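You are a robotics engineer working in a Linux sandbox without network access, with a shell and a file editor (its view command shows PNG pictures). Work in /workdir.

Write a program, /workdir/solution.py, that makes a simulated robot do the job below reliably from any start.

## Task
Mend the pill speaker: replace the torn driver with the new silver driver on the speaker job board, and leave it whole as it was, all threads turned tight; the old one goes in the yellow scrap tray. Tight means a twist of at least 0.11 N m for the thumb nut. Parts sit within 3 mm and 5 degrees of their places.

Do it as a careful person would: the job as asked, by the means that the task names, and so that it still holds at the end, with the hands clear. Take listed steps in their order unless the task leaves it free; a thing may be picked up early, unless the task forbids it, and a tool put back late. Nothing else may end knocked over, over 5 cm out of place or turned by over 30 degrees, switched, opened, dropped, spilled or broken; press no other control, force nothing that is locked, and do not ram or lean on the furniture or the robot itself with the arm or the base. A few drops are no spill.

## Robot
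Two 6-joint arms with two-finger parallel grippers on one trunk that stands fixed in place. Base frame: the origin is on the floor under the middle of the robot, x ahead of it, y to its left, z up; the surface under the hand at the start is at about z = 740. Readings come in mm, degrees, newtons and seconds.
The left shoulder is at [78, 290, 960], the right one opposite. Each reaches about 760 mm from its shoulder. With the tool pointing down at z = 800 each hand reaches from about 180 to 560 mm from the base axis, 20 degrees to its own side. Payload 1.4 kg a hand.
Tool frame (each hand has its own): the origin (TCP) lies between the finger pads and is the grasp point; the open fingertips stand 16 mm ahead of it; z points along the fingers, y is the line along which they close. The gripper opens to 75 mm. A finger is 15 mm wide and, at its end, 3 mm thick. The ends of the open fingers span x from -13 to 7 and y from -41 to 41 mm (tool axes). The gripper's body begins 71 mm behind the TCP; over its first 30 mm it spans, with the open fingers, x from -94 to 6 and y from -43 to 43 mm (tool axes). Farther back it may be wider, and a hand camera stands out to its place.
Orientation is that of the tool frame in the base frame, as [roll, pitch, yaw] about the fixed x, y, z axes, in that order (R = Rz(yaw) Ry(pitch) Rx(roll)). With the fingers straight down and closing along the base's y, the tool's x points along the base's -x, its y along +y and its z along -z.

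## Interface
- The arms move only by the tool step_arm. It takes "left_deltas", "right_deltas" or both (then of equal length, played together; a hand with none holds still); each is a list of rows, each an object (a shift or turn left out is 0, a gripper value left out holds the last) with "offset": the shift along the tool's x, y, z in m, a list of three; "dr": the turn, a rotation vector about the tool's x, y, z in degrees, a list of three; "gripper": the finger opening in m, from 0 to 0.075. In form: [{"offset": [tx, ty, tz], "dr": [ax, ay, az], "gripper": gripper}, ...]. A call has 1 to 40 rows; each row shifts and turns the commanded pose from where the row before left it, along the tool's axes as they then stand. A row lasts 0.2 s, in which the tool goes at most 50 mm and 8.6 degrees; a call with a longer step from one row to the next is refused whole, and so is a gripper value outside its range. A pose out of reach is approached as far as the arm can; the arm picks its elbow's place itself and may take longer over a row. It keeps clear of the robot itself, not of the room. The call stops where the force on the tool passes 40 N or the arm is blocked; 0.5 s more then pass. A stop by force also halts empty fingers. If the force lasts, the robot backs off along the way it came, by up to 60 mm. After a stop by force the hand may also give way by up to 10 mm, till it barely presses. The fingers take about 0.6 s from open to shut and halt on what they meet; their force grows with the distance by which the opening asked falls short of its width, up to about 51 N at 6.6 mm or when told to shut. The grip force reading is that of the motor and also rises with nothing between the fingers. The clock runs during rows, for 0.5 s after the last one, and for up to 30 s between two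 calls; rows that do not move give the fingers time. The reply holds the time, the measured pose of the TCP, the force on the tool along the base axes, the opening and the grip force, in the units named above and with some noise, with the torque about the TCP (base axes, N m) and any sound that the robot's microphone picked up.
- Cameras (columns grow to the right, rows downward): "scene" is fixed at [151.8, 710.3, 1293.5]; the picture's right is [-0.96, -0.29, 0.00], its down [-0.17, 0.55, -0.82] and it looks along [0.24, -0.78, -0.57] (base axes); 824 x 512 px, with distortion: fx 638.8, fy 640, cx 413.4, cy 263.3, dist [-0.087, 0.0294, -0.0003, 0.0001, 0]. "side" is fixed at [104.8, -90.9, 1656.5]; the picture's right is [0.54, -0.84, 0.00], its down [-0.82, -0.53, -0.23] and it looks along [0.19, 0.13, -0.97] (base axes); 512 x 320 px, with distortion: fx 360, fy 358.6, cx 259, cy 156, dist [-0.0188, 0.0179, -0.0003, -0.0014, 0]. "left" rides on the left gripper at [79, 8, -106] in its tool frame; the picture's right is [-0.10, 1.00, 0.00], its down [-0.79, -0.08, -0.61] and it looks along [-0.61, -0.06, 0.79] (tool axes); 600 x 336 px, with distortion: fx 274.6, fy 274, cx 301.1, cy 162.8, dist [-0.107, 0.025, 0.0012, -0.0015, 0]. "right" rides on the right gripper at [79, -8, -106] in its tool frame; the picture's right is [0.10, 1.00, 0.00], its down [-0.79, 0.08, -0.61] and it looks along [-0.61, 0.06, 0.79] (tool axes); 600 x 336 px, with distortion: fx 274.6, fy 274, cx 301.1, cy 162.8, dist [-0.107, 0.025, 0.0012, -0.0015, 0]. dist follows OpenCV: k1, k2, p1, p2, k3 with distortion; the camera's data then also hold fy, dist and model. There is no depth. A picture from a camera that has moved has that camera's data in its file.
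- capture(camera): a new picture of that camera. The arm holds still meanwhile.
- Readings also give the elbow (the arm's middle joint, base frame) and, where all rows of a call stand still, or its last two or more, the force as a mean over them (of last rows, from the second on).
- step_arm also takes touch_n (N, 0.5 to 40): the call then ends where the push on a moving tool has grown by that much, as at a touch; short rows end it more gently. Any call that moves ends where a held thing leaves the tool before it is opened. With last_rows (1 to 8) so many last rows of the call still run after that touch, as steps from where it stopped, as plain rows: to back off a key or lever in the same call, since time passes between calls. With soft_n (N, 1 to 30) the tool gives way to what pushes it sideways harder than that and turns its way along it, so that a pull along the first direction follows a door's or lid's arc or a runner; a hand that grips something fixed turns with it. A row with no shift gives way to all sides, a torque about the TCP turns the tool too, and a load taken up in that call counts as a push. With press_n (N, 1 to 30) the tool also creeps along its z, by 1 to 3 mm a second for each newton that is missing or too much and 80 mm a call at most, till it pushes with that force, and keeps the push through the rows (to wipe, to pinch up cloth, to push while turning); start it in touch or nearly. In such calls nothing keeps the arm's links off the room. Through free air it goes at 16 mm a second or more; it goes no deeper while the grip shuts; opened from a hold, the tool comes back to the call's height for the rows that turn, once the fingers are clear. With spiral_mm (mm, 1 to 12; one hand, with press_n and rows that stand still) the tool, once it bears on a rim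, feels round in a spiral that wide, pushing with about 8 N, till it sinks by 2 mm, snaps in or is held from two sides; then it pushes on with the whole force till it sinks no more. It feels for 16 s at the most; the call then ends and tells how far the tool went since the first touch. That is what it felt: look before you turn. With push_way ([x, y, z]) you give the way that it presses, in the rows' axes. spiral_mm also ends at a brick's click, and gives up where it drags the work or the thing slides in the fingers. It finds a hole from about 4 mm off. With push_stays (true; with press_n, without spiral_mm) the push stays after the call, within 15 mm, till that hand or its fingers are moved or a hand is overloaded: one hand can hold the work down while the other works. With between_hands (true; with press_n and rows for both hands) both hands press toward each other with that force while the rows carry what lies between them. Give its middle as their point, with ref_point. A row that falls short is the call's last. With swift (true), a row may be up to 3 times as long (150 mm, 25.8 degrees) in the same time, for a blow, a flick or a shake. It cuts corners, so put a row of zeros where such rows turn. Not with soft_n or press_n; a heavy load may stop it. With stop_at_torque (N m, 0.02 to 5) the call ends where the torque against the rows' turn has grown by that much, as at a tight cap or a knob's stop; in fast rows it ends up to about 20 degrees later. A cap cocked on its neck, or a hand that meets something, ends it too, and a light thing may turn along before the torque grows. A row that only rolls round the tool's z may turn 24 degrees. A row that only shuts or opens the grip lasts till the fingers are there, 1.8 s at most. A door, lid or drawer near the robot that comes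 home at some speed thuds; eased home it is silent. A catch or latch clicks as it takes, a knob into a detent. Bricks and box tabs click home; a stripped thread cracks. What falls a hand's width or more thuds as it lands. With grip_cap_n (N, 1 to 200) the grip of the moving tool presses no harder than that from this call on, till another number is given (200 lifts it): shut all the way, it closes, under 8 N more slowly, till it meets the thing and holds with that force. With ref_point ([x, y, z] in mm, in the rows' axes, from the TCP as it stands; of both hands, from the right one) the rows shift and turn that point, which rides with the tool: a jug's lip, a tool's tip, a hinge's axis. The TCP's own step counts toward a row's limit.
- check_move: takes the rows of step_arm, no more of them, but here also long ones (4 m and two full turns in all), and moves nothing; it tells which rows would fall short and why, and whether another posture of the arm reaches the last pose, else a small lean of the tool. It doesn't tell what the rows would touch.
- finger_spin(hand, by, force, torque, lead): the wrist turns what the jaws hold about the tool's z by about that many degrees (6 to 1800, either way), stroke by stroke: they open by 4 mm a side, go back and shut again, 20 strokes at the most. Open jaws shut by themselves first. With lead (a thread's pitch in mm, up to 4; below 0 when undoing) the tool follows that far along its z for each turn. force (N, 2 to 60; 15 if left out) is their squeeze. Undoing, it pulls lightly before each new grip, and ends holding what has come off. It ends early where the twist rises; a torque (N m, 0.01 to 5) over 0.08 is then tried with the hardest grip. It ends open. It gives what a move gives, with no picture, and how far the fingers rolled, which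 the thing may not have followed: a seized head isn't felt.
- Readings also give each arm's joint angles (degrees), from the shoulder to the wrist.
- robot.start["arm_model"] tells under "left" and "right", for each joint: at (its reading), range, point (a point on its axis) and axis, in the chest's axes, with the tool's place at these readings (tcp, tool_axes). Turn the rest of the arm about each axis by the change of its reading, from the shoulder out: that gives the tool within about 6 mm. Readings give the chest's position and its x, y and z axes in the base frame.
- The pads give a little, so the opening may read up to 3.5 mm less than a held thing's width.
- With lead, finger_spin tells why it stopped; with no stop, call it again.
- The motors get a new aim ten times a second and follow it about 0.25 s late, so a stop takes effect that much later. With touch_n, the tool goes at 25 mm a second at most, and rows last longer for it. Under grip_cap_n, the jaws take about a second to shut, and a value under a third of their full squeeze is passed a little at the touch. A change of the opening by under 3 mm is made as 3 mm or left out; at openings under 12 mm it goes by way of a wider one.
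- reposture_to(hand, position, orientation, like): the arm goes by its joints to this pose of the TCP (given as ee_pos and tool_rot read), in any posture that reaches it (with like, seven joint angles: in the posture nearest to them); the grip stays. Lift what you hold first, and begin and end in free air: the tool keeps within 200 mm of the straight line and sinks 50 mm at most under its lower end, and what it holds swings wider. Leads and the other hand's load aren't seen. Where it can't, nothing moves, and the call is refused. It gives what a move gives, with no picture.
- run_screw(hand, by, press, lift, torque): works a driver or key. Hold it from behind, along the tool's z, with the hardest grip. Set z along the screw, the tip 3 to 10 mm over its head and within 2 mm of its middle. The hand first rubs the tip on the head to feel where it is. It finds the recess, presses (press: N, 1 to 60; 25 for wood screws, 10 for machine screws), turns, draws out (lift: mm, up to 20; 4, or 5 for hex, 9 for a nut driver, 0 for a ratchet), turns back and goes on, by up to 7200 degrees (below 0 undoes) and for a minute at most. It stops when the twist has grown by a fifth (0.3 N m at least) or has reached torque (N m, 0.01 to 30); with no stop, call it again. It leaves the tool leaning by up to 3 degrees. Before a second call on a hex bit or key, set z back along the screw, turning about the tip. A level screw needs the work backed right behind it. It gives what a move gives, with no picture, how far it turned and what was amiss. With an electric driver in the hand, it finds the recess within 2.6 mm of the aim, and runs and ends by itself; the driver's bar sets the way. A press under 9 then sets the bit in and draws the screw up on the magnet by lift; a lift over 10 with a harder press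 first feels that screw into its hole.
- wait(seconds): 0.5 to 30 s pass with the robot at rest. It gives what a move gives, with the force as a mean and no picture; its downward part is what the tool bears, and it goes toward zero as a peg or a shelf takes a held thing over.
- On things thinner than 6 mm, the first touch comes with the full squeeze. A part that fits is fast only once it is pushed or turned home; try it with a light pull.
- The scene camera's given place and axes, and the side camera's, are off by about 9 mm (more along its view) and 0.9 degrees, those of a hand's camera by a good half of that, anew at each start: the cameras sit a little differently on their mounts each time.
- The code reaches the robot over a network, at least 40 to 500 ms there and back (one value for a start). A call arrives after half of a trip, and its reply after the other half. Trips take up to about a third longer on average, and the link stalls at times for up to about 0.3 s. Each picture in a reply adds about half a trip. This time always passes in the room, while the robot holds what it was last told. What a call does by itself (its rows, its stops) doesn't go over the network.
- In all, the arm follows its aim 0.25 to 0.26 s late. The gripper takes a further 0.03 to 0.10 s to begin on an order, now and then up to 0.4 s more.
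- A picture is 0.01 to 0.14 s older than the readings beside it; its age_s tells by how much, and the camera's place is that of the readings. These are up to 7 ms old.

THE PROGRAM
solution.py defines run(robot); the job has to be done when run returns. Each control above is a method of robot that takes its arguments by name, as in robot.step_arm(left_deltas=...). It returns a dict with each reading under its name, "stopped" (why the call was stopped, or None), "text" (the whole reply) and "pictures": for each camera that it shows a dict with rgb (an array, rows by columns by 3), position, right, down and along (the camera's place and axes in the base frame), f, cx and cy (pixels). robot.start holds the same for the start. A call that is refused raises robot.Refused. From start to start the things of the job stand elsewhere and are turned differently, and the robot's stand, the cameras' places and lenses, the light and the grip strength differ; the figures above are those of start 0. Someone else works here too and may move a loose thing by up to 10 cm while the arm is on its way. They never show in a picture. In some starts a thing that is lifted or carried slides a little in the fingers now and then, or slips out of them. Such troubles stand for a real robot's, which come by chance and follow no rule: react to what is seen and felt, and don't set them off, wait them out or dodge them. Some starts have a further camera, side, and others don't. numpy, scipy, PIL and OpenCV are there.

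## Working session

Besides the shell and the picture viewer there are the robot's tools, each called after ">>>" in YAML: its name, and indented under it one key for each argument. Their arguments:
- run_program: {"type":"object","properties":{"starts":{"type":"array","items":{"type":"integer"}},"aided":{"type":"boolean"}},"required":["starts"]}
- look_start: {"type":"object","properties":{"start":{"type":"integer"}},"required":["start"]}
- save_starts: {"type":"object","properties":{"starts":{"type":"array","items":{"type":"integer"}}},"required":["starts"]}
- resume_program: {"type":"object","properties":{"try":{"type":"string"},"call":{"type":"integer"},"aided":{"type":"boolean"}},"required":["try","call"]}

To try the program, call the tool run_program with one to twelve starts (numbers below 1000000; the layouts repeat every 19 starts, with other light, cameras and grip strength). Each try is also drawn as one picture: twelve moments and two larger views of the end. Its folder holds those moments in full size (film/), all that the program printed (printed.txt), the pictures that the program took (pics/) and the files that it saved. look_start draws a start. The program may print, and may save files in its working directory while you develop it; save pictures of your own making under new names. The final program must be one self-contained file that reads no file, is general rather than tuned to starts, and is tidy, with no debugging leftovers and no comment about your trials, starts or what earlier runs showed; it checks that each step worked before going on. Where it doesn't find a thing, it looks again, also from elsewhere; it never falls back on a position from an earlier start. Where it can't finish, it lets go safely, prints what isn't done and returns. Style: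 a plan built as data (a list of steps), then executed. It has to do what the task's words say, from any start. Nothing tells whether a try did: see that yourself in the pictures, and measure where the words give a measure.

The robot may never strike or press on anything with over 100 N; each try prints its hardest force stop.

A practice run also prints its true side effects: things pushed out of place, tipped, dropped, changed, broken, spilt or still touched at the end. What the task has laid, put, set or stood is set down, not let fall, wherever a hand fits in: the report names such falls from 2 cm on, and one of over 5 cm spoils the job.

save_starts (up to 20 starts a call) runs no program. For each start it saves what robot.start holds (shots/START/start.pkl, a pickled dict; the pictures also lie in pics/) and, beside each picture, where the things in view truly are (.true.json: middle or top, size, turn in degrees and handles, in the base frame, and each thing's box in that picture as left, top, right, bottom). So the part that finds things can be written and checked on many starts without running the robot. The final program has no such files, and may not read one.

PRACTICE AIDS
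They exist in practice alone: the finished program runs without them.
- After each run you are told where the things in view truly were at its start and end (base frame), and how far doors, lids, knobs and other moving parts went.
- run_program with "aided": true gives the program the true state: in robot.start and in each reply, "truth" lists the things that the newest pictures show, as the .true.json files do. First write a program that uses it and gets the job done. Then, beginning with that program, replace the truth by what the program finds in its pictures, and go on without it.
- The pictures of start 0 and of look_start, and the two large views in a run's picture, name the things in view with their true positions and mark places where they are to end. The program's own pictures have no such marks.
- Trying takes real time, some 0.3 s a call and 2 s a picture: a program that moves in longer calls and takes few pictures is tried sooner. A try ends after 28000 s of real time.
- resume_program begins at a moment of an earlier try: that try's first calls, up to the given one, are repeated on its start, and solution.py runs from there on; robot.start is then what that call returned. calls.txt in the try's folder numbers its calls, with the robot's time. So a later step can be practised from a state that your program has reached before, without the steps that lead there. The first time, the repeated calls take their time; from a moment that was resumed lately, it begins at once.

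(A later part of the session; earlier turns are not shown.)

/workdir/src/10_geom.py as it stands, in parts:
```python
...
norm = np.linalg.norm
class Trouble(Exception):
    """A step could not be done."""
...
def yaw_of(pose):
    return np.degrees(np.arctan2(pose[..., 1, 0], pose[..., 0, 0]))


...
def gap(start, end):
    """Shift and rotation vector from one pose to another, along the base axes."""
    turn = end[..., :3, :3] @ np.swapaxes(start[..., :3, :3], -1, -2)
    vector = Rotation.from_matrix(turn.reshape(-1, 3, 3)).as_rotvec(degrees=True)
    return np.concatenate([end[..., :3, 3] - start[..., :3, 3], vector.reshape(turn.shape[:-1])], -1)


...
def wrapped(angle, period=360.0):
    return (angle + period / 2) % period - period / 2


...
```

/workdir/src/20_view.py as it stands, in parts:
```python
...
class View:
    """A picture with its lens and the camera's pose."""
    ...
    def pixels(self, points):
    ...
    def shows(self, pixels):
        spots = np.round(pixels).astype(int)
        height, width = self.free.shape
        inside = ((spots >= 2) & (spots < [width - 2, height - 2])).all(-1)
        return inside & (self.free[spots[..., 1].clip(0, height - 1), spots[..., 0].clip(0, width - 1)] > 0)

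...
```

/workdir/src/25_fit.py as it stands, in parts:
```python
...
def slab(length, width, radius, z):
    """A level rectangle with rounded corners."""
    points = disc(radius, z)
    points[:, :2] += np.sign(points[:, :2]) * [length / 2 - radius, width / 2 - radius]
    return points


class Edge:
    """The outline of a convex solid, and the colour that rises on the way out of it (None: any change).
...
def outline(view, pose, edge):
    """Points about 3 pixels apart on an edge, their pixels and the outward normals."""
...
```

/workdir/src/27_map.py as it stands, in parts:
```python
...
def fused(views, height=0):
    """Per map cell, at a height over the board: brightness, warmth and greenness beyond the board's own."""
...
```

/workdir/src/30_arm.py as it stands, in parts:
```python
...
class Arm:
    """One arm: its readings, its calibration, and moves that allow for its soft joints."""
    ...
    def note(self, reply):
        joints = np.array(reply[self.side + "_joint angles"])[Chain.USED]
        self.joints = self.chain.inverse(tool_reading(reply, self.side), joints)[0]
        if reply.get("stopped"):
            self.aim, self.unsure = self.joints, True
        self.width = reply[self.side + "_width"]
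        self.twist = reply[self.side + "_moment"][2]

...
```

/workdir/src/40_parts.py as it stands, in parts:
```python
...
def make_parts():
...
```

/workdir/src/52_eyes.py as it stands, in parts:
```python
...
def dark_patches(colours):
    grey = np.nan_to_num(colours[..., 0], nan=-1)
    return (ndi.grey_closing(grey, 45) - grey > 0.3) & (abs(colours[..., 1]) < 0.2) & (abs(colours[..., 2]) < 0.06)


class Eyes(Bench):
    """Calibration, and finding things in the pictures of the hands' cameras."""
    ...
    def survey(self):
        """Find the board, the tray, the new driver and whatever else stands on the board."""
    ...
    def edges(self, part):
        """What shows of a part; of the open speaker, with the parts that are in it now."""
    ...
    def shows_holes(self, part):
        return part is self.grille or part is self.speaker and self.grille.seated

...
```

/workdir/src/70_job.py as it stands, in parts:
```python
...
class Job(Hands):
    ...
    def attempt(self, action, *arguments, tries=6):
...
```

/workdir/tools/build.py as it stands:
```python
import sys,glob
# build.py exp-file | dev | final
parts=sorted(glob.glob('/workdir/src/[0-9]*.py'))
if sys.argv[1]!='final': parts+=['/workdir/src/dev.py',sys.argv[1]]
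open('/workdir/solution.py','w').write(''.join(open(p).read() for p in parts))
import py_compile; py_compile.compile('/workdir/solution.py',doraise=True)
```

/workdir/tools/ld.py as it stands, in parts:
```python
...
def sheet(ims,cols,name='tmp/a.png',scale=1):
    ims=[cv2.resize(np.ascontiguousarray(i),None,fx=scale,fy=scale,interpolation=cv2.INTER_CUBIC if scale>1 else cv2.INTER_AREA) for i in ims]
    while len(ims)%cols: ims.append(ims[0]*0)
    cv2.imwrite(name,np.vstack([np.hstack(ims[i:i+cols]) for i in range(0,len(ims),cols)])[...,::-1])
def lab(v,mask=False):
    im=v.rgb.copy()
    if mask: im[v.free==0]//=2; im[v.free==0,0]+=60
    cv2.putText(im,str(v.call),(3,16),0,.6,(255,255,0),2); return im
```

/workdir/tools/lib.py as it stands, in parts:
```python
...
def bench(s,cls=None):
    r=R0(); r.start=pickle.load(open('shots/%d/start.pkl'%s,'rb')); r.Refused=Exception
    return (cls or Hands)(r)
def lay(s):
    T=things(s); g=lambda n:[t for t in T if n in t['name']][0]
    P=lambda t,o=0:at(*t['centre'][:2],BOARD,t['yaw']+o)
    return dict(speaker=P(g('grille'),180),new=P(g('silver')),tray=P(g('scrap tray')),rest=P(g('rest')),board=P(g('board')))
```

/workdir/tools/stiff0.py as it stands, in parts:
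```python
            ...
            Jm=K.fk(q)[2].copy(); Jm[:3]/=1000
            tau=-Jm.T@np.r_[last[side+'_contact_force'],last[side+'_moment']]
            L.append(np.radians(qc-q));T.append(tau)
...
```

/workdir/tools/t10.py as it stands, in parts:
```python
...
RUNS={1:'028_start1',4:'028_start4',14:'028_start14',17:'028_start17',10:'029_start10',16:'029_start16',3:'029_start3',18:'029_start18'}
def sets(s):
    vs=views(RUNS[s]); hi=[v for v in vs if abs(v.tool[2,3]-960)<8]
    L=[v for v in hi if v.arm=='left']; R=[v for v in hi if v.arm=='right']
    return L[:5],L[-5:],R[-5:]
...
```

```bash
cd /workdir; cat src/60_skills.py
```

```text
# ---------------------------------------------------------------- handling

SWEEP = np.cumsum([0, 8, 16] + [22] * 8 + [16, 10, 5, 2.0])
SWEEP = SWEEP / SWEEP[-1]
HALF_STROKE, PITCH, THREAD = 108, 0.8, 5.0
TIGHT = 0.2     # N m


class Hands(Planner):
    """Taking, setting down and fitting parts."""

    def pick(self, part, way):
        """Look at a part, grip it and lift it free."""
        arm, housed = way.arm, self.housed(part)
        for _ in range(3):
            before = self.where(part)
            self.travel(arm, raised(before @ way.grasp, part.hover), grip=part.opening)
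            self.see(arm.look(), self.speaker if part.seated else part)
            if norm(gap(before, self.where(part))[:2]) < 6:
                break
        pose = self.where(part)
        goal, on_board = pose @ way.grasp, part.tips <= 0 and not housed
        arm.approach(raised(goal, max(18, part.hover - 14 if part.size[2] > 30 else 0)), 1.5)
        arm.onward(arm.pose[2, 3] - goal[2, 3] + 6 * on_board, 5)
        if arm.pose[2, 3] - goal[2, 3] > 5:
            raise Trouble(f"the fingers meet something beside the {part.name}")
        self.close_on(arm, part)
        part.held = inv(arm.pose) @ pose
        part.held[1, 3] -= placed(part.held, [0, 0, part.tips + 8])[1]
        if part.round and on_board and tilt_of(-goal) < 5:
            part.held[2, 3] = 16
        arm.part, part.seated = part, False
        self.see_held(arm, fresh=True)
        arm.load[2] = part.weight
        arm.move(raised(arm.pose, part.entry + 12 if housed else 8 if part is self.speaker else 16), speed=4, free=False)

    @staticmethod
    def close_on(arm, part):
        arm.grip(0, part.force)
        if not -3.5 < arm.width - part.across < 2:
            raise Trouble(f"the fingers missed the {part.name}")

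    def let_go(self, arm, part):
        """Open, rise, and take a picture of the part."""
        arm.load[:] = 0
        arm.part = part.held = None
        arm.send([{"gripper": min(75, part.across + 10) / 1000}], rest=0)
        tool = arm.pose
        arm.move(raised(tool, part.size[2] - part.tips + 12), speed=8, rest=0)
        if tilt_of(-tool) < 30:
            arm.move(raised(tool, part.hover + 3), grip=part.opening)
        else:
            top = placed(self.where(part), [0, 0, part.size[2]])
            any(self.vantage(arm, top, arm.bearing(top) + swing) for swing in (0, 40, -40))
        return arm.look()

    def put(self, arm, spot, host=None):
        """Set the held part down at a pose, on the board or in a host."""
        part = arm.part
        self.travel(arm, raised(spot @ inv(part.held), 10 if part is self.speaker else 22))
        view = self.see_held(arm)
        if host is not None:
            before = host.pose
            self.see(view, host)
            spot = host.pose @ inv(before) @ spot
        goal = spot @ inv(part.held)
        arm.move(raised(goal, 8), speed=6)
        arm.load[2] = -1.5
        arm.move(raised(goal, -2), speed=3, free=False)
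        if arm.pose[2, 3] - goal[2, 3] > (6 if part.edges else 14):
            self.clutter.append((spot, np.array(part.size[:2]) / 2, self.where(part)[2, 3]))
            raise Trouble(f"something lies under the {part.name}")
        part.pose, part.spot = levelled(self.where(part), spot[2, 3]), None
        self.pending = [other for other in self.pending if other is not part]
        self.see(self.let_go(arm, part), part)

    def set_aside(self, arm):
        """Set the held part down where it can be taken up again."""
        part = arm.part
        taker = {"held": Way(EASY, arm, inv(part.held), None)}
        way = self.resting_place(part, taker, part is not self.speaker and self.givers(part) or taker)
        if way is None:
            raise Trouble(f"there is no room for the {part.name}")
        self.put(arm, way.pose)

    def fetch(self, part):
        """Take a part so that it can go where it belongs, changing hand or grasp on the board if need be."""
        for _ in range(3):
            takers, givers = self.takers(part), self.givers(part)
            way = self.direct(takers, givers)
            relay = self.resting_place(part, takers, givers) if way is None or way.ease < 6 else None
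            if way is not None and (relay is None or relay.ease < way.ease + 4):
                self.pick(part, way)
                return way
            if relay is None:
                break
            self.pick(part, relay)
            self.set_aside(relay.arm)
        raise Trouble(f"no hand can bring the {part.name} to its place")

    def carry_speaker(self, place):
        (way,), ease = self.carries(place[None])
        if ease[0] < -10:
            raise Trouble("no hand can move the speaker")
        self.pick(self.speaker, way)
        self.put(way.arm, place)

    def insert(self, arm, seat, entry):
        """Lower the held part onto a pose in the housing; it is free of the housing entry mm higher."""
        part, clear = arm.part, max(entry + 8, STUD_TOP + 12 - seat[2, 3])

        def goal():
            return self.speaker.pose @ seat @ inv(part.held)

        def height():
            return arm.pose[2, 3] - goal()[2, 3]

        for _ in range(4):
            hover = raised(goal(), clear)
            if abs(wrapped(heading_of(hover) - yaw_of(self.speaker.pose), 180)) < 45 and not part.round:
                aside = max((hover @ at(-10, side * 62, -10) for side in (1, -1)), key=lambda pose: arm.solve(pose)[1])
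            else:
                aside = hover @ at(30 + part.size[1] / 2, 0, -10)
            self.travel(arm, aside)
            self.see(self.see_held(arm), self.speaker)
            arm.move(raised(goal(), clear + 5), speed=15)
            arm.approach(raised(goal(), entry + 4), 0.5)
            self.see_held(arm)
            arm.onward(height() + 3)
            for radius in (0, 1.2, 2.2, 3.2):
                if height() < entry / 2:
                    return
                middle = raised(goal(), height())
                arm.load[2] = part.weight - 3
                arm.move(*[at(radius * np.cos(angle), radius * np.sin(angle)) @ middle
                           for angle in np.linspace(0, 2 * np.pi, 13 if radius else 1)], speed=3, free=False)
            if height() < entry / 2:
                return
            arm.load[2] = part.weight
            arm.move(raised(arm.pose, 15), speed=5, free=False)
        raise Trouble(f"the {part.name} doesn't go into its place")

    def fit(self, part):
        """Fetch a part, put it into its seat and see that it sits there."""
        way = self.fetch(part)
        arm, seat = way.arm, part.seat @ at(yaw=90 * round(yaw_of(inv(self.speaker.pose @ part.seat) @ way.pose) / 90))
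        self.insert(arm, seat, part.entry)
        arm.load[2] = part.weight - 5
        arm.move(self.speaker.pose @ seat @ inv(part.held), speed=3, free=False)
        part.pose = self.where(part)
        if part is self.grille:
            arm.part, part.held, part.seated = None, None, True
            self.press(arm)
            self.let_go(arm, part)
            return
        view = self.let_go(arm, part)
        self.see(view, part)
        miss = gap(self.speaker.pose @ seat, part.pose)
        if norm(miss[:3]) > 3 or norm(miss[3:]) > 4:
            raise Trouble(f"the {part.name} doesn't sit right")
        part.seated = True

    # -- the grille

    @staticmethod
    def press(arm):
        joints = arm.joints
        for force in (12, 22, 31, 15, 2):
            arm.send(arm.pushing(joints, -force))

    def pull_grille(self):
        """One hand keeps the housing down while the other draws the grille off; returns that arm."""
        grille, (_, holder, _) = self.grille, self.pull()
        puller, top = holder.other, placed(self.speaker.pose, [0, 0, 60])
        any(self.vantage(self.worker, top, self.worker.bearing(top) + swing, 0, 160) for swing in (0, 40, -40))
        self.see(self.worker.look(), self.speaker)
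        frame = levelled(self.pull()[2], BOARD)
        self.park(puller)
        for arm, pose in ((holder, frame @ HOLD), (puller, frame @ PULL)):
            self.cross(arm, raised(pose, 62 if arm is holder else 45), grip=75)
            arm.approach(raised(pose, 56 if arm is holder else 30), 2)
            arm.move(pose, speed=10, free=False)
            if norm(gap(pose, arm.pose)[:3]) > 7:
                raise Trouble("the fingers meet something beside the speaker")
        for arm in (holder, puller):
            self.close_on(arm, grille)
        held_at, pulled_at, before = holder.joints, puller.joints, puller.pose
        for force in range(8, 34, 3):
            self.together({holder: holder.pushing(held_at, -min(force + 8, 33)), puller: puller.pushing(pulled_at, force)})
            if puller.pose[2, 3] > before[2, 3] + 7:
                break
        came = puller.pose[2, 3] > before[2, 3] + 7
        self.together({holder: holder.pushing(held_at, 0), puller: puller.pushing(puller.joints, 3 * came)})
        if not came:
            raise Trouble("the grille doesn't come off")
        holder.grip(75)
        holder.move(frame @ at(-45, 0, 30) @ HOLD, frame @ at(-90, 0, 110) @ HOLD, speed=15, free=False)
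        self.park(holder)
        puller.load[2] = grille.weight
        puller.move(raised(frame @ PULL, 50), speed=8, free=False)
        if puller.pose[2, 3] < before[2, 3] + 41:
            puller.move(before, speed=6, free=False)
            raise Trouble("the housing comes up with the grille")
        grille.held, grille.seated, puller.part = inv(before) @ self.where(grille), False, grille
        return puller

    def press_home(self):
        """See how high the ends of the grille stand, and press on it till it is down."""
        arm, speaker = self.worker, self.speaker
        for _ in range(5):
            top = placed(speaker.pose, [0, 0, 60])
            any(self.vantage(arm, top, arm.bearing(top) + swing, 0, 160) for swing in (0, 40, -40))
            self.see(arm.look(), speaker)
            ends = placed(speaker.pose, [[100, 0, 0], [-100, 0, 0]])[:, 2] - BOARD
            if ends.max() < 2:
                return
            spot = placed(speaker.pose, [np.clip(15 * (ends[0] - ends[1]), -60, 60), 0, 76])
            goal = hand_at(*spot, arm.bearing(spot))
            self.travel(arm, raised(goal, 25), grip=0)
            arm.move(raised(goal, -3), speed=5, free=False)
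            self.press(arm)
            arm.move(raised(goal, 30), speed=8)
        raise Trouble("the grille doesn't go home")

    # -- nuts

    def nut_centre(self, nut):
        return placed(self.where(nut), [0, 0, 18 + np.clip(nut.rise, 0, THREAD)])

    def stroke(self, arm, nut, swing, grip, step=None, bias=np.zeros(3), **options):
        """Set the grip, then turn the hand about a nut till it is so far off the arm's bearing, swiftly or by steps."""
        centre = self.nut_centre(nut)
        facing = arm.bearing(centre)
        first = wrapped(heading_of(arm.pose) - facing)
        shares = np.linspace(0, 1, int(abs(swing - first) / step) + 2) if step else SWEEP
        if grip < nut.across:
            nut.rise += PITCH * (swing - first) / 360
        shift = self.nut_centre(nut) + bias - centre
        poses = [hand_at(*centre + shift * share, facing + first + (swing - first) * share) for share in shares]
        rows = [{"gripper": grip / 1000}] + arm.rows(arm.lead(poses)[1:], swift=not step)
        return arm.send(rows, rest=0, **(options if step else {"swift": True}))

    def see_nut(self, arm, nut):
        """See a nut on its stud; the speaker is taken to have moved with it."""
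        guess = raised(self.where(nut), np.clip(nut.rise, 0, THREAD))
        pose = self.match(arm.look(), nut, guess, (3, 3, 0.01, 0, 0, 0))
        if pose is None:
            raise Trouble(f"the {nut.name} isn't on its stud")
        self.speaker.pose = at(*(pose - guess)[:2, 3]) @ self.speaker.pose

    def over_nut(self, arm, nut, swing):
        """Put the open fingers round a nut on its stud."""
        facing = arm.bearing(self.nut_centre(nut))
        self.travel(arm, hand_at(*self.nut_centre(nut) + [0, 0, 45], facing), grip=36)
        self.see(arm.look(), self.speaker)
        arm.move(hand_at(*self.nut_centre(nut) + [0, 0, 27], facing + swing))
        self.see_nut(arm, nut)
        goal = hand_at(*self.nut_centre(nut), facing + swing)
        arm.move(raised(goal, 12), goal, speed=8)

    def swing_back(self, arm, nut, swing, bias):
        """Open, turn back and see the nut again; returns the bias that lands the next swing on it."""
        self.stroke(arm, nut, swing, 36, bias=bias)
        self.see_nut(arm, nut)
        return np.clip(bias - 0.6 * (arm.pose[:3, 3] - self.nut_centre(nut)), -6, 6)

    def comes_off(self, arm, nut):
        """Lift the gripped nut, and see whether the plate stays behind."""
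        here, speaker = arm.pose, self.speaker
        held = inv(here) @ at(*here[:2, 3], self.nut_centre(nut)[2] - 18)
        self.see(arm.look(), speaker)
        for lift in (26, 34):
            arm.move(raised(here, lift), speed=5, free=False)
            view = arm.look()
            view.hide(placed(view.tool @ held, nut.hull()), 4)
            pose = self.match(view, speaker, speaker.pose)
            if arm.pose[2, 3] > here[2, 3] + 16:
                if pose is None or norm(gap(speaker.pose, pose)[:3]) > 5 or arm.width < nut.across - 2.5:
                    break
                nut.held, nut.seated, arm.part = held, False, nut
                self.see_held(arm, fresh=True)
                return True
        arm.move(here, speed=4, free=False)
        return False

    def unscrew(self, nut):
        """Turn a nut off its stud; returns the arm that holds it."""
        arm, bias = self.worker, np.array([0, 0, 2.0])
        self.over_nut(arm, nut, -HALF_STROKE)
        for _ in range(18):
            self.stroke(arm, nut, HALF_STROKE, 17)
            if nut.rise > THREAD and self.comes_off(arm, nut):
                return arm
            bias = self.swing_back(arm, nut, -HALF_STROKE, bias)
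        raise Trouble(f"the {nut.name} doesn't come off")

    def start_nut(self, nut):
        """Fetch a nut, set it on its stud and turn it onto the thread under a light push."""
        arm = self.fetch(nut).arm
        heading = arm.bearing((self.speaker.pose @ nut.seat)[:3, 3]) + HALF_STROKE - 8
        self.insert(arm, nut.seat @ at(z=THREAD, yaw=heading - heading_of(self.speaker.pose @ inv(nut.held))), THREAD)
        arm.load[2], arm.part = -2, None
        nut.held, nut.seated, nut.rise = None, True, THREAD
        self.stroke(arm, nut, -HALF_STROKE, 17, 7)
        arm.load[2] = 0

    def screw(self, nut):
        """Turn a nut down its stud till it is tight."""
        arm, bias, idle = self.worker, np.array([0, 0, 2.0]), [0.1]
        if nut.seated:
            self.over_nut(arm, nut, HALF_STROKE)
        else:
            self.start_nut(nut)
            bias = self.swing_back(arm, nut, HALF_STROKE, bias)
        for _ in range(20):
            if nut.rise > 0.95:
                self.stroke(arm, nut, -HALF_STROKE, 17)
                idle.append(arm.twist)
            else:
                arm.grip(0, 40)
                if self.stroke(arm, nut, 32 - HALF_STROKE, 0, 5, stop_at_torque=0.1) and self.tighten(arm, np.median(idle)):
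                    self.let_go(arm, nut)
                    return self.see_nut(arm, nut)
            bias = self.swing_back(arm, nut, HALF_STROKE, bias)
        raise Trouble(f"the {nut.name} doesn't get tight")

    @staticmethod
    def tighten(arm, idle):
        """Turn on in small steps till the twist is there."""
        for _ in range(8):
            start = arm.pose
            arm.send(arm.rows(arm.lead([start @ at(yaw=turn) for turn in (0, 2, 4)])[1:]))
            if arm.twist - idle > TIGHT:
                return True
        return False
```

```bash
cd /workdir; cat src/70_job.py src/dev.py; cat tools/ld.py tools/lib.py tools/t10.py tools/vs.py tools/fs.py
```

```text
# ---------------------------------------------------------------- the job

class Job(Hands):
    """The steps. Each goes on from whatever state it finds, so that it can be tried again."""

    def learn_cameras(self):
        for arm in self.arms:
            if arm.mount is arm.given_mount:
                self.learn_camera(arm)
                self.park(arm)

    def get_ready(self):
        """Have the speaker at a good place, and both arms calibrated."""
        if self.origin is None:
            self.origin = self.speaker.pose
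        if self.place is None or effort(self.place, self.speaker.pose[None])[0] > 0.45:
            place = self.choose_place()
            if effort(place, self.speaker.pose[None])[0] > 0.05:
                self.carry_speaker(place)
            self.place = self.speaker.pose
        for arm in self.arms:
            if not arm.learned:
                self.learn_arm(arm)
                self.survey()
                self.allot()

    def take_out(self, part):
        if part.seated or self.housed(part):
            self.get_ready()
            if part.seated and part is self.grille:
                arm = self.pull_grille()
            elif part.seated and part.round:
                arm = self.unscrew(part)
            else:
                way = self.resting_place(part, self.takers(part), self.givers(part))
                if way is None:
                    raise Trouble(f"there is no room for the {part.name}")
                self.pick(part, way)
                arm = way.arm
            self.set_aside(arm)

    def in_tray(self, part):
        return not part.seated and (abs(placed(inv(self.tray.pose), part.pose[:3, 3])[:2]) < [34, 27]).all()

    def scrap(self, part):
        if not self.in_tray(part):
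            if part.seated:
                self.get_ready()
            way = self.fetch(part)
            self.put(way.arm, way.pose, self.tray)
        if not self.in_tray(part):
            raise Trouble(f"the {part.name} isn't in the tray")

    def put_in(self, part):
        self.get_ready()
        if part.round:
            self.screw(part)
        elif not part.seated:
            self.fit(part)
        if part is self.grille:
            self.press_home()

    def put_back(self):
        """Stand the speaker where it was found, or as near to that as there is room."""
        places, room = self.spots(self.speaker, self.blocks(self.speaker))
        places = np.vstack([self.origin[None], places[effort(self.origin, places) < 1.5]])
        free = self.room(placed_all(places, self.speaker.spine()[0]), self.blocks(self.speaker)) > 32
        costs = effort(self.origin, places) + 9 * ~(free & (self.carries(places)[1] > -10))
        if effort(self.origin, self.speaker.pose[None])[0] > costs.min() + 0.3:
            self.carry_speaker(places[costs.argmin()])

    def stand_clear(self):
        for arm in self.arms:
            self.park(arm)

    def free_hands(self):
        """Set down what the hands still hold, and take them off the work."""
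        for arm in self.arms:
            part = arm.part
            arm.load[:] = 0
            arm.reset()
            if part is not None:
                arm.grip(0, part.force)
                if arm.width < part.across - 6:
                    part.pose, part.held, arm.part = self.where(part), None, None
                else:
                    arm.load[2] = part.weight
            elif not arm.parked:
                arm.grip(min(75, arm.width + 14))
        for arm in self.arms:
            if arm.pose[2, 3] < GRILLE_TOP + 25:
                arm.move(raised(arm.pose, 25 if arm.part else GRILLE_TOP + 30 - arm.pose[2, 3]), speed=8, free=False)
        for arm in self.arms:
            if arm.part is not None:
                self.set_aside(arm)

    def regroup(self):
        """After a trouble: free the hands, and see anew where everything is."""
        self.free_hands()
        if self.origin is not None:
            for part in self.loose():
                if part is not self.tray:
                    self.search(part)
            self.survey()

    def attempt(self, action, *arguments, tries=6):
        for count in range(tries):
            try:
                if count:
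                    self.regroup()
                action(self, *arguments)
                return True
            except (Trouble, self.robot.Refused) as trouble:
                print(f"    trouble: {trouble}")
        return False


PLAN = [
    ("find where the cameras sit on the hands", Job.learn_cameras),
    ("find the speaker", Job.find_speaker),
    ("find the board, the tray and the new driver", Job.survey),
    ("bring the speaker within reach of both arms", Job.get_ready),
    ("pull the grille off", Job.take_out, "grille"),
    ("unscrew the first thumb nut", Job.take_out, "first nut"),
    ("unscrew the second thumb nut", Job.take_out, "second nut"),
    ("take the clamp plate out", Job.take_out, "plate"),
    ("take the gasket out", Job.take_out, "gasket"),
    ("see which driver is torn", Job.tell_drivers_apart),
    ("put the torn driver into the scrap tray", Job.scrap, "torn driver"),
    ("put the new driver in", Job.put_in, "new driver"),
    ("put the gasket back", Job.put_in, "gasket"),
    ("put the clamp plate back", Job.put_in, "plate"),
    ("screw the second thumb nut tight", Job.put_in, "second nut"),
    ("screw the first thumb nut tight", Job.put_in, "first nut"),
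    ("press the grille on", Job.put_in, "grille"),
    ("stand the speaker where it was", Job.put_back),
    ("take the hands clear", Job.stand_clear),
]


def run(robot):
    job = Job(robot)
    for index, (words, action, *names) in enumerate(PLAN):
        print(words)
        if not job.attempt(action, *[job.parts[name] for name in names]):
            job.attempt(Job.free_hands, tries=1)
            job.attempt(Job.stand_clear, tries=1)
            print("not done: " + "; ".join(step[0] for step in PLAN[index:]))
            return
    print("the speaker is mended")


# ---------------------------------------------------------------- development only
import pickle, io, zlib, traceback
np.set_printoptions(precision=1, suppress=True, linewidth=200)
class Proxy:
    def __init__(s, robot, calls=0):
        s.r, s.start, s.Refused, s.calls, s.log, s.truth, s.time = robot, robot.start, robot.Refused, calls, [], {}, 0
        s.keep(robot.start)
    def keep(s, rep):
        s.time = rep.get('time', s.time)
        if rep.get('truth'): s.truth = rep['truth']
    def __getattr__(s, name):
        if name.startswith('__') or name == 'r': raise AttributeError(name)
        f = getattr(s.r, name)
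        def call(**kw):
            s.calls += 1
            rep = f(**kw); s.keep(rep)
            if name == 'step_arm' and (rep.get('stopped') or extra(rep)): print('   !', s.calls, rep.get('stopped'), extra(rep))
            return rep
        return call
VIEWS = []
_look = Arm.look
def look(self):
    v = _look(self); v.call = self.robot.calls; v.truth = self.robot.truth; v.width = self.width
    VIEWS.append({k: x for k, x in v.__dict__.items() if k != 'log'}); return v
Arm.look = look
def tru(robot, name, near=None):
    c = [t for t in robot.truth if name in t['name']]
    if near is not None: c.sort(key=lambda t: norm(np.array(t['centre'][:2]) - near[:2]))
    return c[0] if c else None
def tr(robot, *only):
    print('    T:', '; '.join('%s %s %s %s' % (t['name'].split()[-1] if 'driver' != t['name'].split()[-1] else t['name'][:4], [int(x) for x in t['centre']], int(t['yaw']), t['tilt']) for t in robot.truth if any(o in t['name'] for o in only)))
def show(arm, tag='', goal=None):
    print(tag, arm.side[0], 'c%d t%.0f' % (arm.robot.calls, arm.robot.time), arm.pose[:3, 3], *([] if goal is None else ['miss', gap(goal, arm.pose)]), 'F', arm.force, 'w', arm.width, arm.reply[arm.side + '_finger_force'])
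def dump(o, name):
    class Q(pickle.Pickler):
        def persistent_id(s, x):
            if isinstance(x, Proxy): return 'robot'
            if isinstance(x, type) and globals().get(x.__name__) is x and x.__name__ not in ('Rotation', 'cKDTree'): return 'class ' + x.__name__
    with open(name, 'wb') as f: Q(f).dump(o)
def load(name, robot=None):
    class U(pickle.Unpickler):
        def persistent_load(s, i): return robot if i == 'robot' else globals()[i[6:]]
    return U(open(name, 'rb')).load()
def views(run):
    out = []
    for d in load('/workdir/runs/%s/views.pkl' % run):
        v = View.__new__(View); v.__dict__ = d; v.log = np.log(v.rgb.astype(np.float32) + 30); out.append(v)
    return out
def drawn(v, pose, solids, im=None, k=3, colour=(255, 0, 255)):
    if im is None: im = cv2.resize(v.rgb, None, fx=k, fy=k, interpolation=cv2.INTER_CUBIC)
    for s in solids:
        px = outline(v, pose, s)[1]
        for p, ok in zip(px, v.shows(px)):
            if ok: cv2.circle(im, tuple(np.round((p + .5) * k - .5).astype(int).tolist()), 1, colour, -1)
    return im
def crop(im, v, point, half=60, k=3):
    c = (v.pixels(point) * k).astype(int); h = half * k
    return np.pad(im, ((2 * h, 2 * h), (2 * h, 2 * h), (0, 0)))[max(c[1] + h, 0):max(c[1] + h, 0) + 2 * h, max(c[0] + h, 0):max(c[0] + h, 0) + 2 * h]
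MOVES = []
_send = Arm.send
def send(self, rows, rest=1, **o):
    q0 = self.joints
    try: return _send(self, rows, rest, **o)
    finally:
        r = self.reply
        MOVES.append(dict(arm=self.side, call=self.robot.calls, q0=q0, q=self.joints, aim=self.aim, way=getattr(self, 'way', None), n=len(rows), rest=rest, o=o, F=self.force, M=r[self.side + '_moment'], w=self.width, f=r[self.side + '_finger_force'], stop=r['stopped'], pose=self.pose, friction=self.friction, droop=self.droop))
Arm.send = send
def finish(): dump(VIEWS, 'views.pkl'); dump(MOVES, 'moves.pkl')
FITS = []
def LOG(view, name, guess, pose, edges, score, agree): FITS.append(dict(call=view.call, name=name, guess=guess, pose=pose, edges=edges, score=score, agree=agree, free=np.packbits(view.free)))
def SHOW(arm, tag, goal): print(tag, arm.side[0], 'c%d' % arm.robot.calls, gap(goal, arm.pose), 'F', arm.force, 'w', arm.width)
def finish(): dump(VIEWS, 'views.pkl'); dump(MOVES, 'moves.pkl'); dump(FITS, 'fits.pkl')
def upgrade(b, robot):
    b.__class__ = Hands; b.parts = make_parts(); b.left.other, b.right.other = b.right, b.left
    for a in b.arms: a.droop, a.friction, a.part, a.unsure = np.zeros(6), FRICTION.copy(), None, False
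def mark(b, name):
    dump(b, name + '.pkl'); print('==== %s call %d t %.0f' % (name, b.robot.calls, b.robot.time))
def wake(robot, run, pkl, call):
    robot = Proxy(robot, call); b = load('/workdir/runs/%s/%s.pkl' % (run, pkl), robot)
    for m in load('/workdir/runs/%s/moves.pkl' % run):
        if m['call'] <= call:
            a = getattr(b, m['arm']); a.aim, a.friction, a.droop = m['aim'], m['friction'], m['droop']
    for k, q in make_parts().items(): b.parts[k].edges = q.edges
    if 'left_ee_pos' in robot.start:
        for a in b.arms: a.note(robot.start)
    return robot, b
def extra(rep): return [l for l in rep['text'].split('\n') if l and not l.startswith(('right_', 'chest', 'left', 'right', 'time'))]
import glob
for f in sorted(glob.glob('/workdir/src/[0-9]*.py'))+['/workdir/src/dev.py']: exec(compile(open(f).read(),f,'exec'))
np.set_printoptions(precision=2)
def sheet(ims,cols,name='tmp/a.png',scale=1):
    ims=[cv2.resize(np.ascontiguousarray(i),None,fx=scale,fy=scale,interpolation=cv2.INTER_CUBIC if scale>1 else cv2.INTER_AREA) for i in ims]
    while len(ims)%cols: ims.append(ims[0]*0)
    cv2.imwrite(name,np.vstack([np.hstack(ims[i:i+cols]) for i in range(0,len(ims),cols)])[...,::-1])
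def lab(v,mask=False):
    im=v.rgb.copy()
    if mask: im[v.free==0]//=2; im[v.free==0,0]+=60
    cv2.putText(im,str(v.call),(3,16),0,.6,(255,255,0),2); return im
import json,glob,sys,time
exec(open('tools/ld.py').read())
def things(s):
    T={}
    for f in glob.glob('shots/%d/pics/*.true.json'%s):
        for t in json.load(open(f))['things']:
            if 'centre' in t and 'size' in t and 'foot_top_z' in t: T[(t['name'],tuple(t['centre']))]=t
    return list(T.values())
class R0: pass
def bench(s,cls=None):
    r=R0(); r.start=pickle.load(open('shots/%d/start.pkl'%s,'rb')); r.Refused=Exception
    return (cls or Hands)(r)
def lay(s):
    T=things(s); g=lambda n:[t for t in T if n in t['name']][0]
    P=lambda t,o=0:at(*t['centre'][:2],BOARD,t['yaw']+o)
    return dict(speaker=P(g('grille'),180),new=P(g('silver')),tray=P(g('scrap tray')),rest=P(g('rest')),board=P(g('board')))
exec(open('tools/lib.py').read())
RUNS={1:'028_start1',4:'028_start4',14:'028_start14',17:'028_start17',10:'029_start10',16:'029_start16',3:'029_start3',18:'029_start18'}
def sets(s):
    vs=views(RUNS[s]); hi=[v for v in vs if abs(v.tool[2,3]-960)<8]
    L=[v for v in hi if v.arm=='left']; R=[v for v in hi if v.arm=='right']
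    return L[:5],L[-5:],R[-5:]
if __name__=='__main__':
    sheet([lab(v,1) for s in (10,16,4,18) for v in sets(s)[1]],5,scale=.64)
# vs.py run cols scale [calls...]  -> tmp/a.png
import sys
exec(open('tools/ld.py').read())
vs=views(sys.argv[1]); want=[int(a) for a in sys.argv[4:]]
print([v.call for v in vs])
sheet([lab(v) for v in vs if not want or v.call in want],int(sys.argv[2]),scale=float(sys.argv[3]))
# fs.py run cols calls... : pictures with guess (yellow) and fit (magenta)
import sys
exec(open('tools/ld.py').read())
vs={v.call:v for v in views(sys.argv[1])}; F=load('runs/%s/fits.pkl'%sys.argv[1]); ims=[]
k=float(sys.argv[3])
for c in map(int,sys.argv[4:]):
    v=vs[c]; im=cv2.resize(lab(v),None,fx=k,fy=k,interpolation=cv2.INTER_CUBIC)
    for f in F:
        if f['call']==c:
            v.free=np.unpackbits(f['free'])[:336*600].reshape(336,600)
            drawn(v,f['pose'],f['edges'],im,k); print(c,f['name'],f['pose'][:3,3],gap(f['guess'],f['pose']),'%.2f %.2f'%(f['score'],f['agree']))
    ims.append(im)
sheet(ims,int(sys.argv[2]))
```

```bash
cd /workdir; cp src/dev.py old/dev_ctx5.py
sed -i 's/aside = hover @ at(30 + part.size\[1\] \/ 2, 0, -10)/aside = hover @ at(-16 - part.size[1] \/ 2, 0, -10)/' src/60_skills.py
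cat > src/dev.py <<'EOF'


# ---------------------------------------------------------------- development only
import pickle, io, zlib, traceback, sys, time as _time, builtins
np.set_printoptions(precision=1, suppress=True, linewidth=200)
LOGF = None
def log(*a):
    global LOGF
    if LOGF is None: LOGF = open('log.txt', 'w')
    builtins.print(*a, file=LOGF, flush=True)
class Proxy:
    def __init__(s, robot, calls=0):
        s.r, s.start, s.Refused, s.calls, s.log, s.truth, s.time, s.last = robot, robot.start, robot.Refused, calls, [], {}, 0, robot.start
        s.keep(robot.start)
    def keep(s, rep):
        s.time = rep.get('time', s.time)
        if 'left_ee_pos' in rep: s.last = rep
        if rep.get('truth') is not None: s.truth = rep['truth']
    def __getattr__(s, name):
        if name.startswith('__') or name == 'r': raise AttributeError(name)
        f = getattr(s.r, name)
        def call(**kw):
            s.calls += 1
            rep = f(**kw); s.keep(rep)
            if name != 'capture' and (rep.get('stopped') or extra(rep)): log('   !', s.calls, name, rep.get('stopped'), extra(rep))
            return rep
        return call
def extra(rep): return [l for l in rep['text'].split('\n') if l and not l.startswith(('right_', 'chest', 'left', 'right', 'time'))]
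VIEWS, MOVES, FITS = [], [], []
_look = Arm.look
def look(self):
    v = _look(self); v.call = self.robot.calls; v.truth = self.robot.truth; v.width = self.width
    d = {k: x for k, x in v.__dict__.items() if k not in ('log', 'rgb', 'free')}
    d['png'] = cv2.imencode('.png', v.rgb)[1]; d['bits'] = np.packbits(v.free)
    VIEWS.append(d); return v
Arm.look = look
def tru(robot, name, near=None):
    c = [t for t in robot.truth if name in t['name']]
    if near is not None: c.sort(key=lambda t: norm(np.array(t['centre'][:2]) - near[:2]))
    return c[0] if c else None
def short(t): return '%s %s %s %s' % (t['name'].split()[-1] if 'driver' != t['name'].split()[-1] else t['name'][:4], [round(x, 1) for x in t['centre']], round(t['yaw'], 1), t.get('tilt'))
def tr(robot, *only):
    log('    T:', '; '.join(short(t) for t in robot.truth if any(o in t['name'] for o in only)))
def dump(o, name):
    class Q(pickle.Pickler):
        def persistent_id(s, x):
            if isinstance(x, Proxy): return 'robot'
            if isinstance(x, type) and globals().get(x.__name__) is x and x.__name__ not in ('Rotation', 'cKDTree'): return 'class ' + x.__name__
    with open(name, 'wb') as f: Q(f).dump(o)
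def load(name, robot=None):
    class U(pickle.Unpickler):
        def persistent_load(s, i): return robot if i == 'robot' else globals()[i[6:]]
    return U(open(name, 'rb')).load()
def views(run):
    out = []
    for d in load('/workdir/runs/%s/views.pkl' % run):
        v = View.__new__(View); v.__dict__ = d
        if 'png' in d: v.rgb = cv2.imdecode(d['png'], 1); v.free = np.unpackbits(d['bits'])[:336 * 600].reshape(336, 600)
        out.append(v)
    return out
View.__getattr__ = lambda s, n: s.__dict__.setdefault('log', np.log(s.rgb.astype(np.float32) + 30)) if n == 'log' else object.__getattribute__(s, n)
def drawn(v, pose, solids, im=None, k=3, colour=(255, 0, 255)):
    if im is None: im = cv2.resize(v.rgb, None, fx=k, fy=k, interpolation=cv2.INTER_CUBIC)
    for s in solids:
        px = outline(v, pose, s)[1]
        for p, ok in zip(px, v.shows(px)):
            if ok: cv2.circle(im, tuple(np.round((p + .5) * k - .5).astype(int).tolist()), 1 if k > 1.9 else 0, colour, -1)
    return im
def crop(im, v, point, half=60, k=3):
    c = (v.pixels(point) * k).astype(int); h = half * k
    return np.pad(im, ((2 * h, 2 * h), (2 * h, 2 * h), (0, 0)))[max(c[1] + h, 0):max(c[1] + h, 0) + 2 * h, max(c[0] + h, 0):max(c[0] + h, 0) + 2 * h]
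_send = Arm.send
def send(self, rows, rest=1, **o):
    q0 = self.joints
    try: return _send(self, rows, rest, **o)
    finally:
        r = self.robot.last
        MOVES.append(dict(arm=self.side, call=self.robot.calls, t=self.robot.time, q0=q0, q=self.joints, aim=self.aim, way=getattr(self, 'way', None), n=len(rows), rest=rest, o=o, F=r[self.side + '_contact_force'], M=r[self.side + '_moment'], w=self.width, f=r[self.side + '_finger_force'], stop=r.get('stopped'), pose=self.pose, friction=self.friction, droop=self.droop,
                          who='/'.join(f.name for f in traceback.extract_stack()[-6:-1] if f.name not in ('attempt', 'run', 'traced', 'move'))))
Arm.send = send
_fit_shape, LAST = fit_shape, [None, 0]
def fit_shape(*a, **k):
    LAST[:] = _fit_shape(*a, **k); return tuple(LAST)
_match = Eyes.match
def match(self, view, part, guess, *a, **k):
    LAST[:] = None, 0
    pose = _match(self, view, part, guess, *a, **k)
    if isinstance(self.robot, Proxy):
        holes = self.shows_holes(part); got = pose if holes else LAST[0]
        FITS.append(dict(call=view.call, name=part.name, guess=guess, pose=got, edges=[Edge(slab(230, 58, 29, part.size[2]))] if holes else self.edges(part), agree=LAST[1], free=np.packbits(view.free), a=a, k=k))
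        log('      c%d %s %s%s %s' % (view.call, view.arm[0], part.name, ' (held)' if part.held is not None else '', 'NONE' if pose is None else ''), *([] if got is None else [got[:3, 3], '%.1f' % yaw_of(got), 'd', gap(guess, got), 'ag %.2f' % LAST[1]]))
    return pose
Eyes.match = match
def trace(cls, *names):
    for name in names:
        def wrap(f, name=name):
            def traced(self, *a, **k):
                if not isinstance(self.robot, Proxy): return f(self, *a, **k)
                t0 = _time.process_time()
                what = [x.name if isinstance(x, Part) else x.side if isinstance(x, Arm) else '%s ease %.0f' % (x.arm.side, x.ease) if isinstance(x, Way) else '%s %.0f' % (x[:3, 3], yaw_of(x)) for x in a if isinstance(x, (Part, Arm, Way)) or isinstance(x, np.ndarray) and x.shape == (4, 4)]
                log('  %s c%d t%.0f' % (name, self.robot.calls, self.robot.time), *what)
                r = f(self, *a, **k)
                if name == 'choose_place': log('    ->', r[:2, 3], '%.0f' % yaw_of(r), 'worker', self.worker.side, 'holder', self.holder and self.holder.side, 'cpu %.1f' % (_time.process_time() - t0))
                if name in ('put', 'fit', 'screw', 'press_home', 'unscrew'): tr(self.robot, 'nut', 'driver', 'plate', 'housing', 'grille')
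                return r
            return traced
        setattr(cls, name, wrap(getattr(cls, name)))
trace(Hands, 'pick', 'put', 'insert', 'fit', 'pull_grille', 'press_home', 'unscrew', 'screw', 'start_nut', 'comes_off', 'choose_place', 'search', 'survey', 'learn_arm')
trace(Job, 'regroup')
def finish(): dump(VIEWS, 'views.pkl'); dump(MOVES, 'moves.pkl'); dump(FITS, 'fits.pkl')
def mark(b, name):
    dump(b, name + '.pkl'); log('==== %s call %d t %.0f cpu %.0f' % (name, b.robot.calls, b.robot.time, _time.process_time()))
_init = Trouble.__init__
def trouble_init(self, *a):
    _init(self, *a)
    if LOGF: log('   TROUBLE', *a, ' @', '/'.join('%s:%d' % (f.name, f.lineno) for f in traceback.extract_stack()[-9:-1] if f.name not in ('attempt', 'run', 'traced', 'steps')))
Trouble.__init__ = trouble_init
def steps(job, first=0, last=99, tries=3):
    try:
        for index, (words, action, *names) in list(enumerate(PLAN))[first:last]:
            mark(job, 's%02d' % index); log('#', words)
            if not job.attempt(action, *[job.parts[n] for n in names], tries=tries):
                print('FAILED at', index, words, 'call', job.robot.calls)
                return False
            finish()
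        print('DONE call', job.robot.calls, 't', job.robot.time)
    except Exception:
        log(traceback.format_exc()); print(traceback.format_exc()[-400:])
    finally:
        mark(job, 'end'); finish()
def wake(robot, run, pkl, call):
    robot = Proxy(robot, call); b = load('/workdir/runs/%s/%s.pkl' % (run, pkl), robot)
    for k, q in make_parts().items(): b.parts[k].edges = q.edges
    if 'left_ee_pos' in robot.start:
        for a in b.arms: a.note(robot.start)
    return b
EOF
cat > exp/full.py <<'EOF'
def run(robot):
    steps(Job(Proxy(robot)))
EOF
python tools/build.py exp/full.py && echo ok
cat > tools/fs.py <<'EOF'
# fs.py run cols scale calls... : pictures with fit (magenta)
import sys
exec(open('tools/ld.py').read())
vs={v.call:v for v in views(sys.argv[1])}; F=load('runs/%s/fits.pkl'%sys.argv[1]); ims=[]
k=float(sys.argv[3])
for c in map(int,sys.argv[4:]):
    v=vs[c]; im=cv2.resize(lab(v),None,fx=k,fy=k,interpolation=cv2.INTER_CUBIC)
    for f in F:
        if f['call']==c:
            v.free=np.unpackbits(f['free'])[:336*600].reshape(336,600)
            if f['pose'] is None: drawn(v,f['guess'],f['edges'],im,k,(255,255,0))
            else: drawn(v,f['pose'],f['edges'],im,k)
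    ims.append(im)
sheet(ims,int(sys.argv[2]))
EOF
cat > tools/t20.py <<'EOF'
exec(open('tools/t10.py').read().split("if __name__")[0])
ims=[]
for s in RUNS:
  for mode in (0,1):
    b=bench(s,Job); T=lay(s); U,L,R=sets(s)
    b.speaker.pose=T['speaker']; b.left.learned=True; b.right.learned=bool(mode)
    b.overview=lambda arm: L if arm.side=='left' else R
    t=time.time()
    try:
        b.survey()
        n=b.parts['new driver'].pose
        print(s,mode,'board',gap(T['board'],b.board[0])[[0,1,5]],b.board[1]*2,'tray',gap(T['tray'],b.tray.pose)[:2],wrapped(yaw_of(T['tray'])-yaw_of(b.tray.pose),180).round(1),'new',gap(T['new'],n)[:2],wrapped(yaw_of(T['new'])-yaw_of(n),90).round(1),'clutter',[(c[0][:2,3].round(),np.round(c[1])*2) for c in b.clutter[3:]],'%.1f'%(time.time()-t))
    except Trouble as e: print(s,mode,e)
EOF
python tools/t20.py
```

```text
ok
1 0 board [-7. -7. 90.] [327. 651.] tray [-1.81 -3.11] -0.0 new [-6.14 -7.98] -0.4 clutter [(array([364.,  88.]), array([120.,  64.]))] 0.3
1 1 the new driver isn't to be found
4 0 board [ 0.57 -0.63 89.36] [335.86 673.78] tray [ 2.24 -4.91] 0.2 new [ 2.07 -1.01] 1.5 clutter [(array([314.,  -5.]), array([120.,  68.]))] 0.3
4 1 board [ 0.23 -0.54 89.37] [334.04 668.95] tray [ 1.76 -2.14] -0.4 new [ 2.07 -1.01] 1.5 clutter [(array([312.,  -5.]), array([116.,  68.]))] 0.4
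14 0 board [-0.  -6.5 90. ] [327. 666.] tray [ 0.72 -8.83] -0.7 new [-1.9  -3.51] -0.2 clutter [(array([249.,  48.]), array([116.,  66.]))] 0.3
14 1 board [-3.   -7.62 90.58] [327.62 661.37] tray [-3.39 -2.58] -0.4 new [-1.93 -3.5 ] -0.1 clutter [(array([249.,  49.]), array([116.,  68.]))] 0.4
17 0 board [-2.   1.5 89. ] [327. 660.] tray [-0.11 -0.51] 0.8 new [0.94 3.12] 0.9 clutter [(array([314.,   6.]), array([120.,  66.]))] 0.3
17 1 the new driver isn't to be found
10 0 board [-0.87 -2.79 89.34] [334.15 662.15] tray [2.76 0.4 ] -0.2 new [-0.8  -0.82] 0.1 clutter [(array([369., 157.]), array([116.,  64.]))] 0.3
10 1 the new driver isn't to be found
16 0 board [ 1. -9. 89.] [327. 669.] tray [ -1.19 -12.76] 1.3 new [-2.7  -6.39] 0.7 clutter [(array([250.,  84.]), array([108.,  66.]))] 0.3
16 1 board [-2.  -7.5 89. ] [321. 666.] tray [ -1.12 -12.82] 1.2 new [-2.68 -6.4 ] 1.0 clutter [(array([243.,  84.]), array([112.,  66.]))] 0.4
3 0 board [-6.94 -2.21 90.33] [334.41 658.35] tray [-2.3  -1.18] 0.1 new [-3.96 -3.09] 0.5 clutter [(array([356., 148.]), array([114.,  64.]))] 0.3
3 1 board [-6.45 -2.6  90.13] [330.79 658.76] tray [-3.23  0.84] 0.1 new [ -4.56 -10.25] 0.9 clutter [(array([354., 156.]), array([116.,  72.]))] 0.5
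18 0 board [14.46 -0.92 89.18] [301.26 659.33] tray [ 0.24 -2.84] 0.8 new [ 1.11 -0.97] 0.6 clutter [(array([244., 146.]), array([78., 60.]))] 0.3
18 1 the job board isn't to be found
```

```bash
cd /workdir; cat exp/e16.py; for r in 028_start1 028_start17 029_start10 029_start18 028_start4; do echo $r; tail -12 runs/$r/printed.txt | cut -c1-200; done
cat > tools/t21.py <<'EOF'
exec(open('tools/t10.py').read().split("if __name__")[0])
ims=[]
def pic(c,extra=None):
    im=np.dstack([128+150*c[...,0]+100*c[...,1],128+150*c[...,0]+400*c[...,2],128+150*c[...,0]-100*c[...,1]]); im=np.nan_to_num(im).clip(0,255).astype(np.uint8)
    if extra is not None: im[extra&~ndi.binary_erosion(extra)]=(255,0,255)
    return im[::-1,::-1]
for s in (1,17,10,18):
    U,L,R=sets(s)
    for vs in (L,R,L+R):
        c=fused(vs,22); ims.append(pic(c,dark_patches(c)))
sheet(ims,3,scale=1.6)
EOF
python tools/t21.py
```

```text
OVER = ((250, 310, 0, 5), (380, 310, 0, 10), (370, 130, 0, 15), (250, 110, 0, 5), (290, 20, -50, 20))
def over(b, arm):
    for x, y, h, lean in OVER:
        arm.move(hand_at(x, arm.sign * y, 960, arm.sign * h, lean), speed=45, rest=2); arm.look()
def run(robot):
    robot = Proxy(robot); b = Hands(robot); L, R = b.arms
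    try:
        t = tru(robot, 'grille'); b.speaker = at(*t['centre'][:2], BOARD, t['yaw'] + 180)
        for a in (R, L): b.learn_camera(a); b.park(a)
        over(b, L); b.learn_arm(L); print(len(b.sightings)); over(b, L); b.park(L); mark(b, 'left')
        try: b.learn_arm(R)
        except Trouble as e: print(e)
        print(len(b.sightings)); over(b, R); b.park(R); mark(b, 'both')
    finally:
        finish()
028_start1
  File "solution.py", line 775, in park
    arm.move(raised(arm.pose, max(0, 890 - arm.pose[2, 3])), home, speed=45, rest=0)
    ~~~~~~~~^^^^^^^^^^^^^^^^^^^^^^^^^^^^^^^^^^^^^^^^^^^^^^^^^^^^^^^^^^^^^^^^^^^^^^^^
  File "solution.py", line 620, in move
    self.send(self.rows(self.path(goals, speed), grip), rest)
    ~~~~~~~~~^^^^^^^^^^^^^^^^^^^^^^^^^^^^^^^^^^^^^^^^^^^^^^^^
  File "solution.py", line 1283, in send
    try: return _send(self, rows, rest, **o)
                ~~~~~^^^^^^^^^^^^^^^^^^^^^^^
  File "solution.py", line 606, in send
    raise Trouble(f"the {self.side} arm {reply['stopped'].split(';')[0]}")
<run_path>.Trouble: the right arm stopped in row 18 (right hand): the force on the tool passed its limit at 40 N (the readings are from after the stop)
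028_start17
5
==== left call 50 t 80
12
==== both call 76 t 127
029_start10
7
==== left call 54 t 100
the right camera doesn't find the grille
7
==== both call 65 t 119
029_start18
7
==== left call 54 t 89
the right arm can't reach [410. 121. 918.]
7
==== both call 65 t 106
028_start4
5
==== left call 50 t 71
9
==== both call 70 t 104
```

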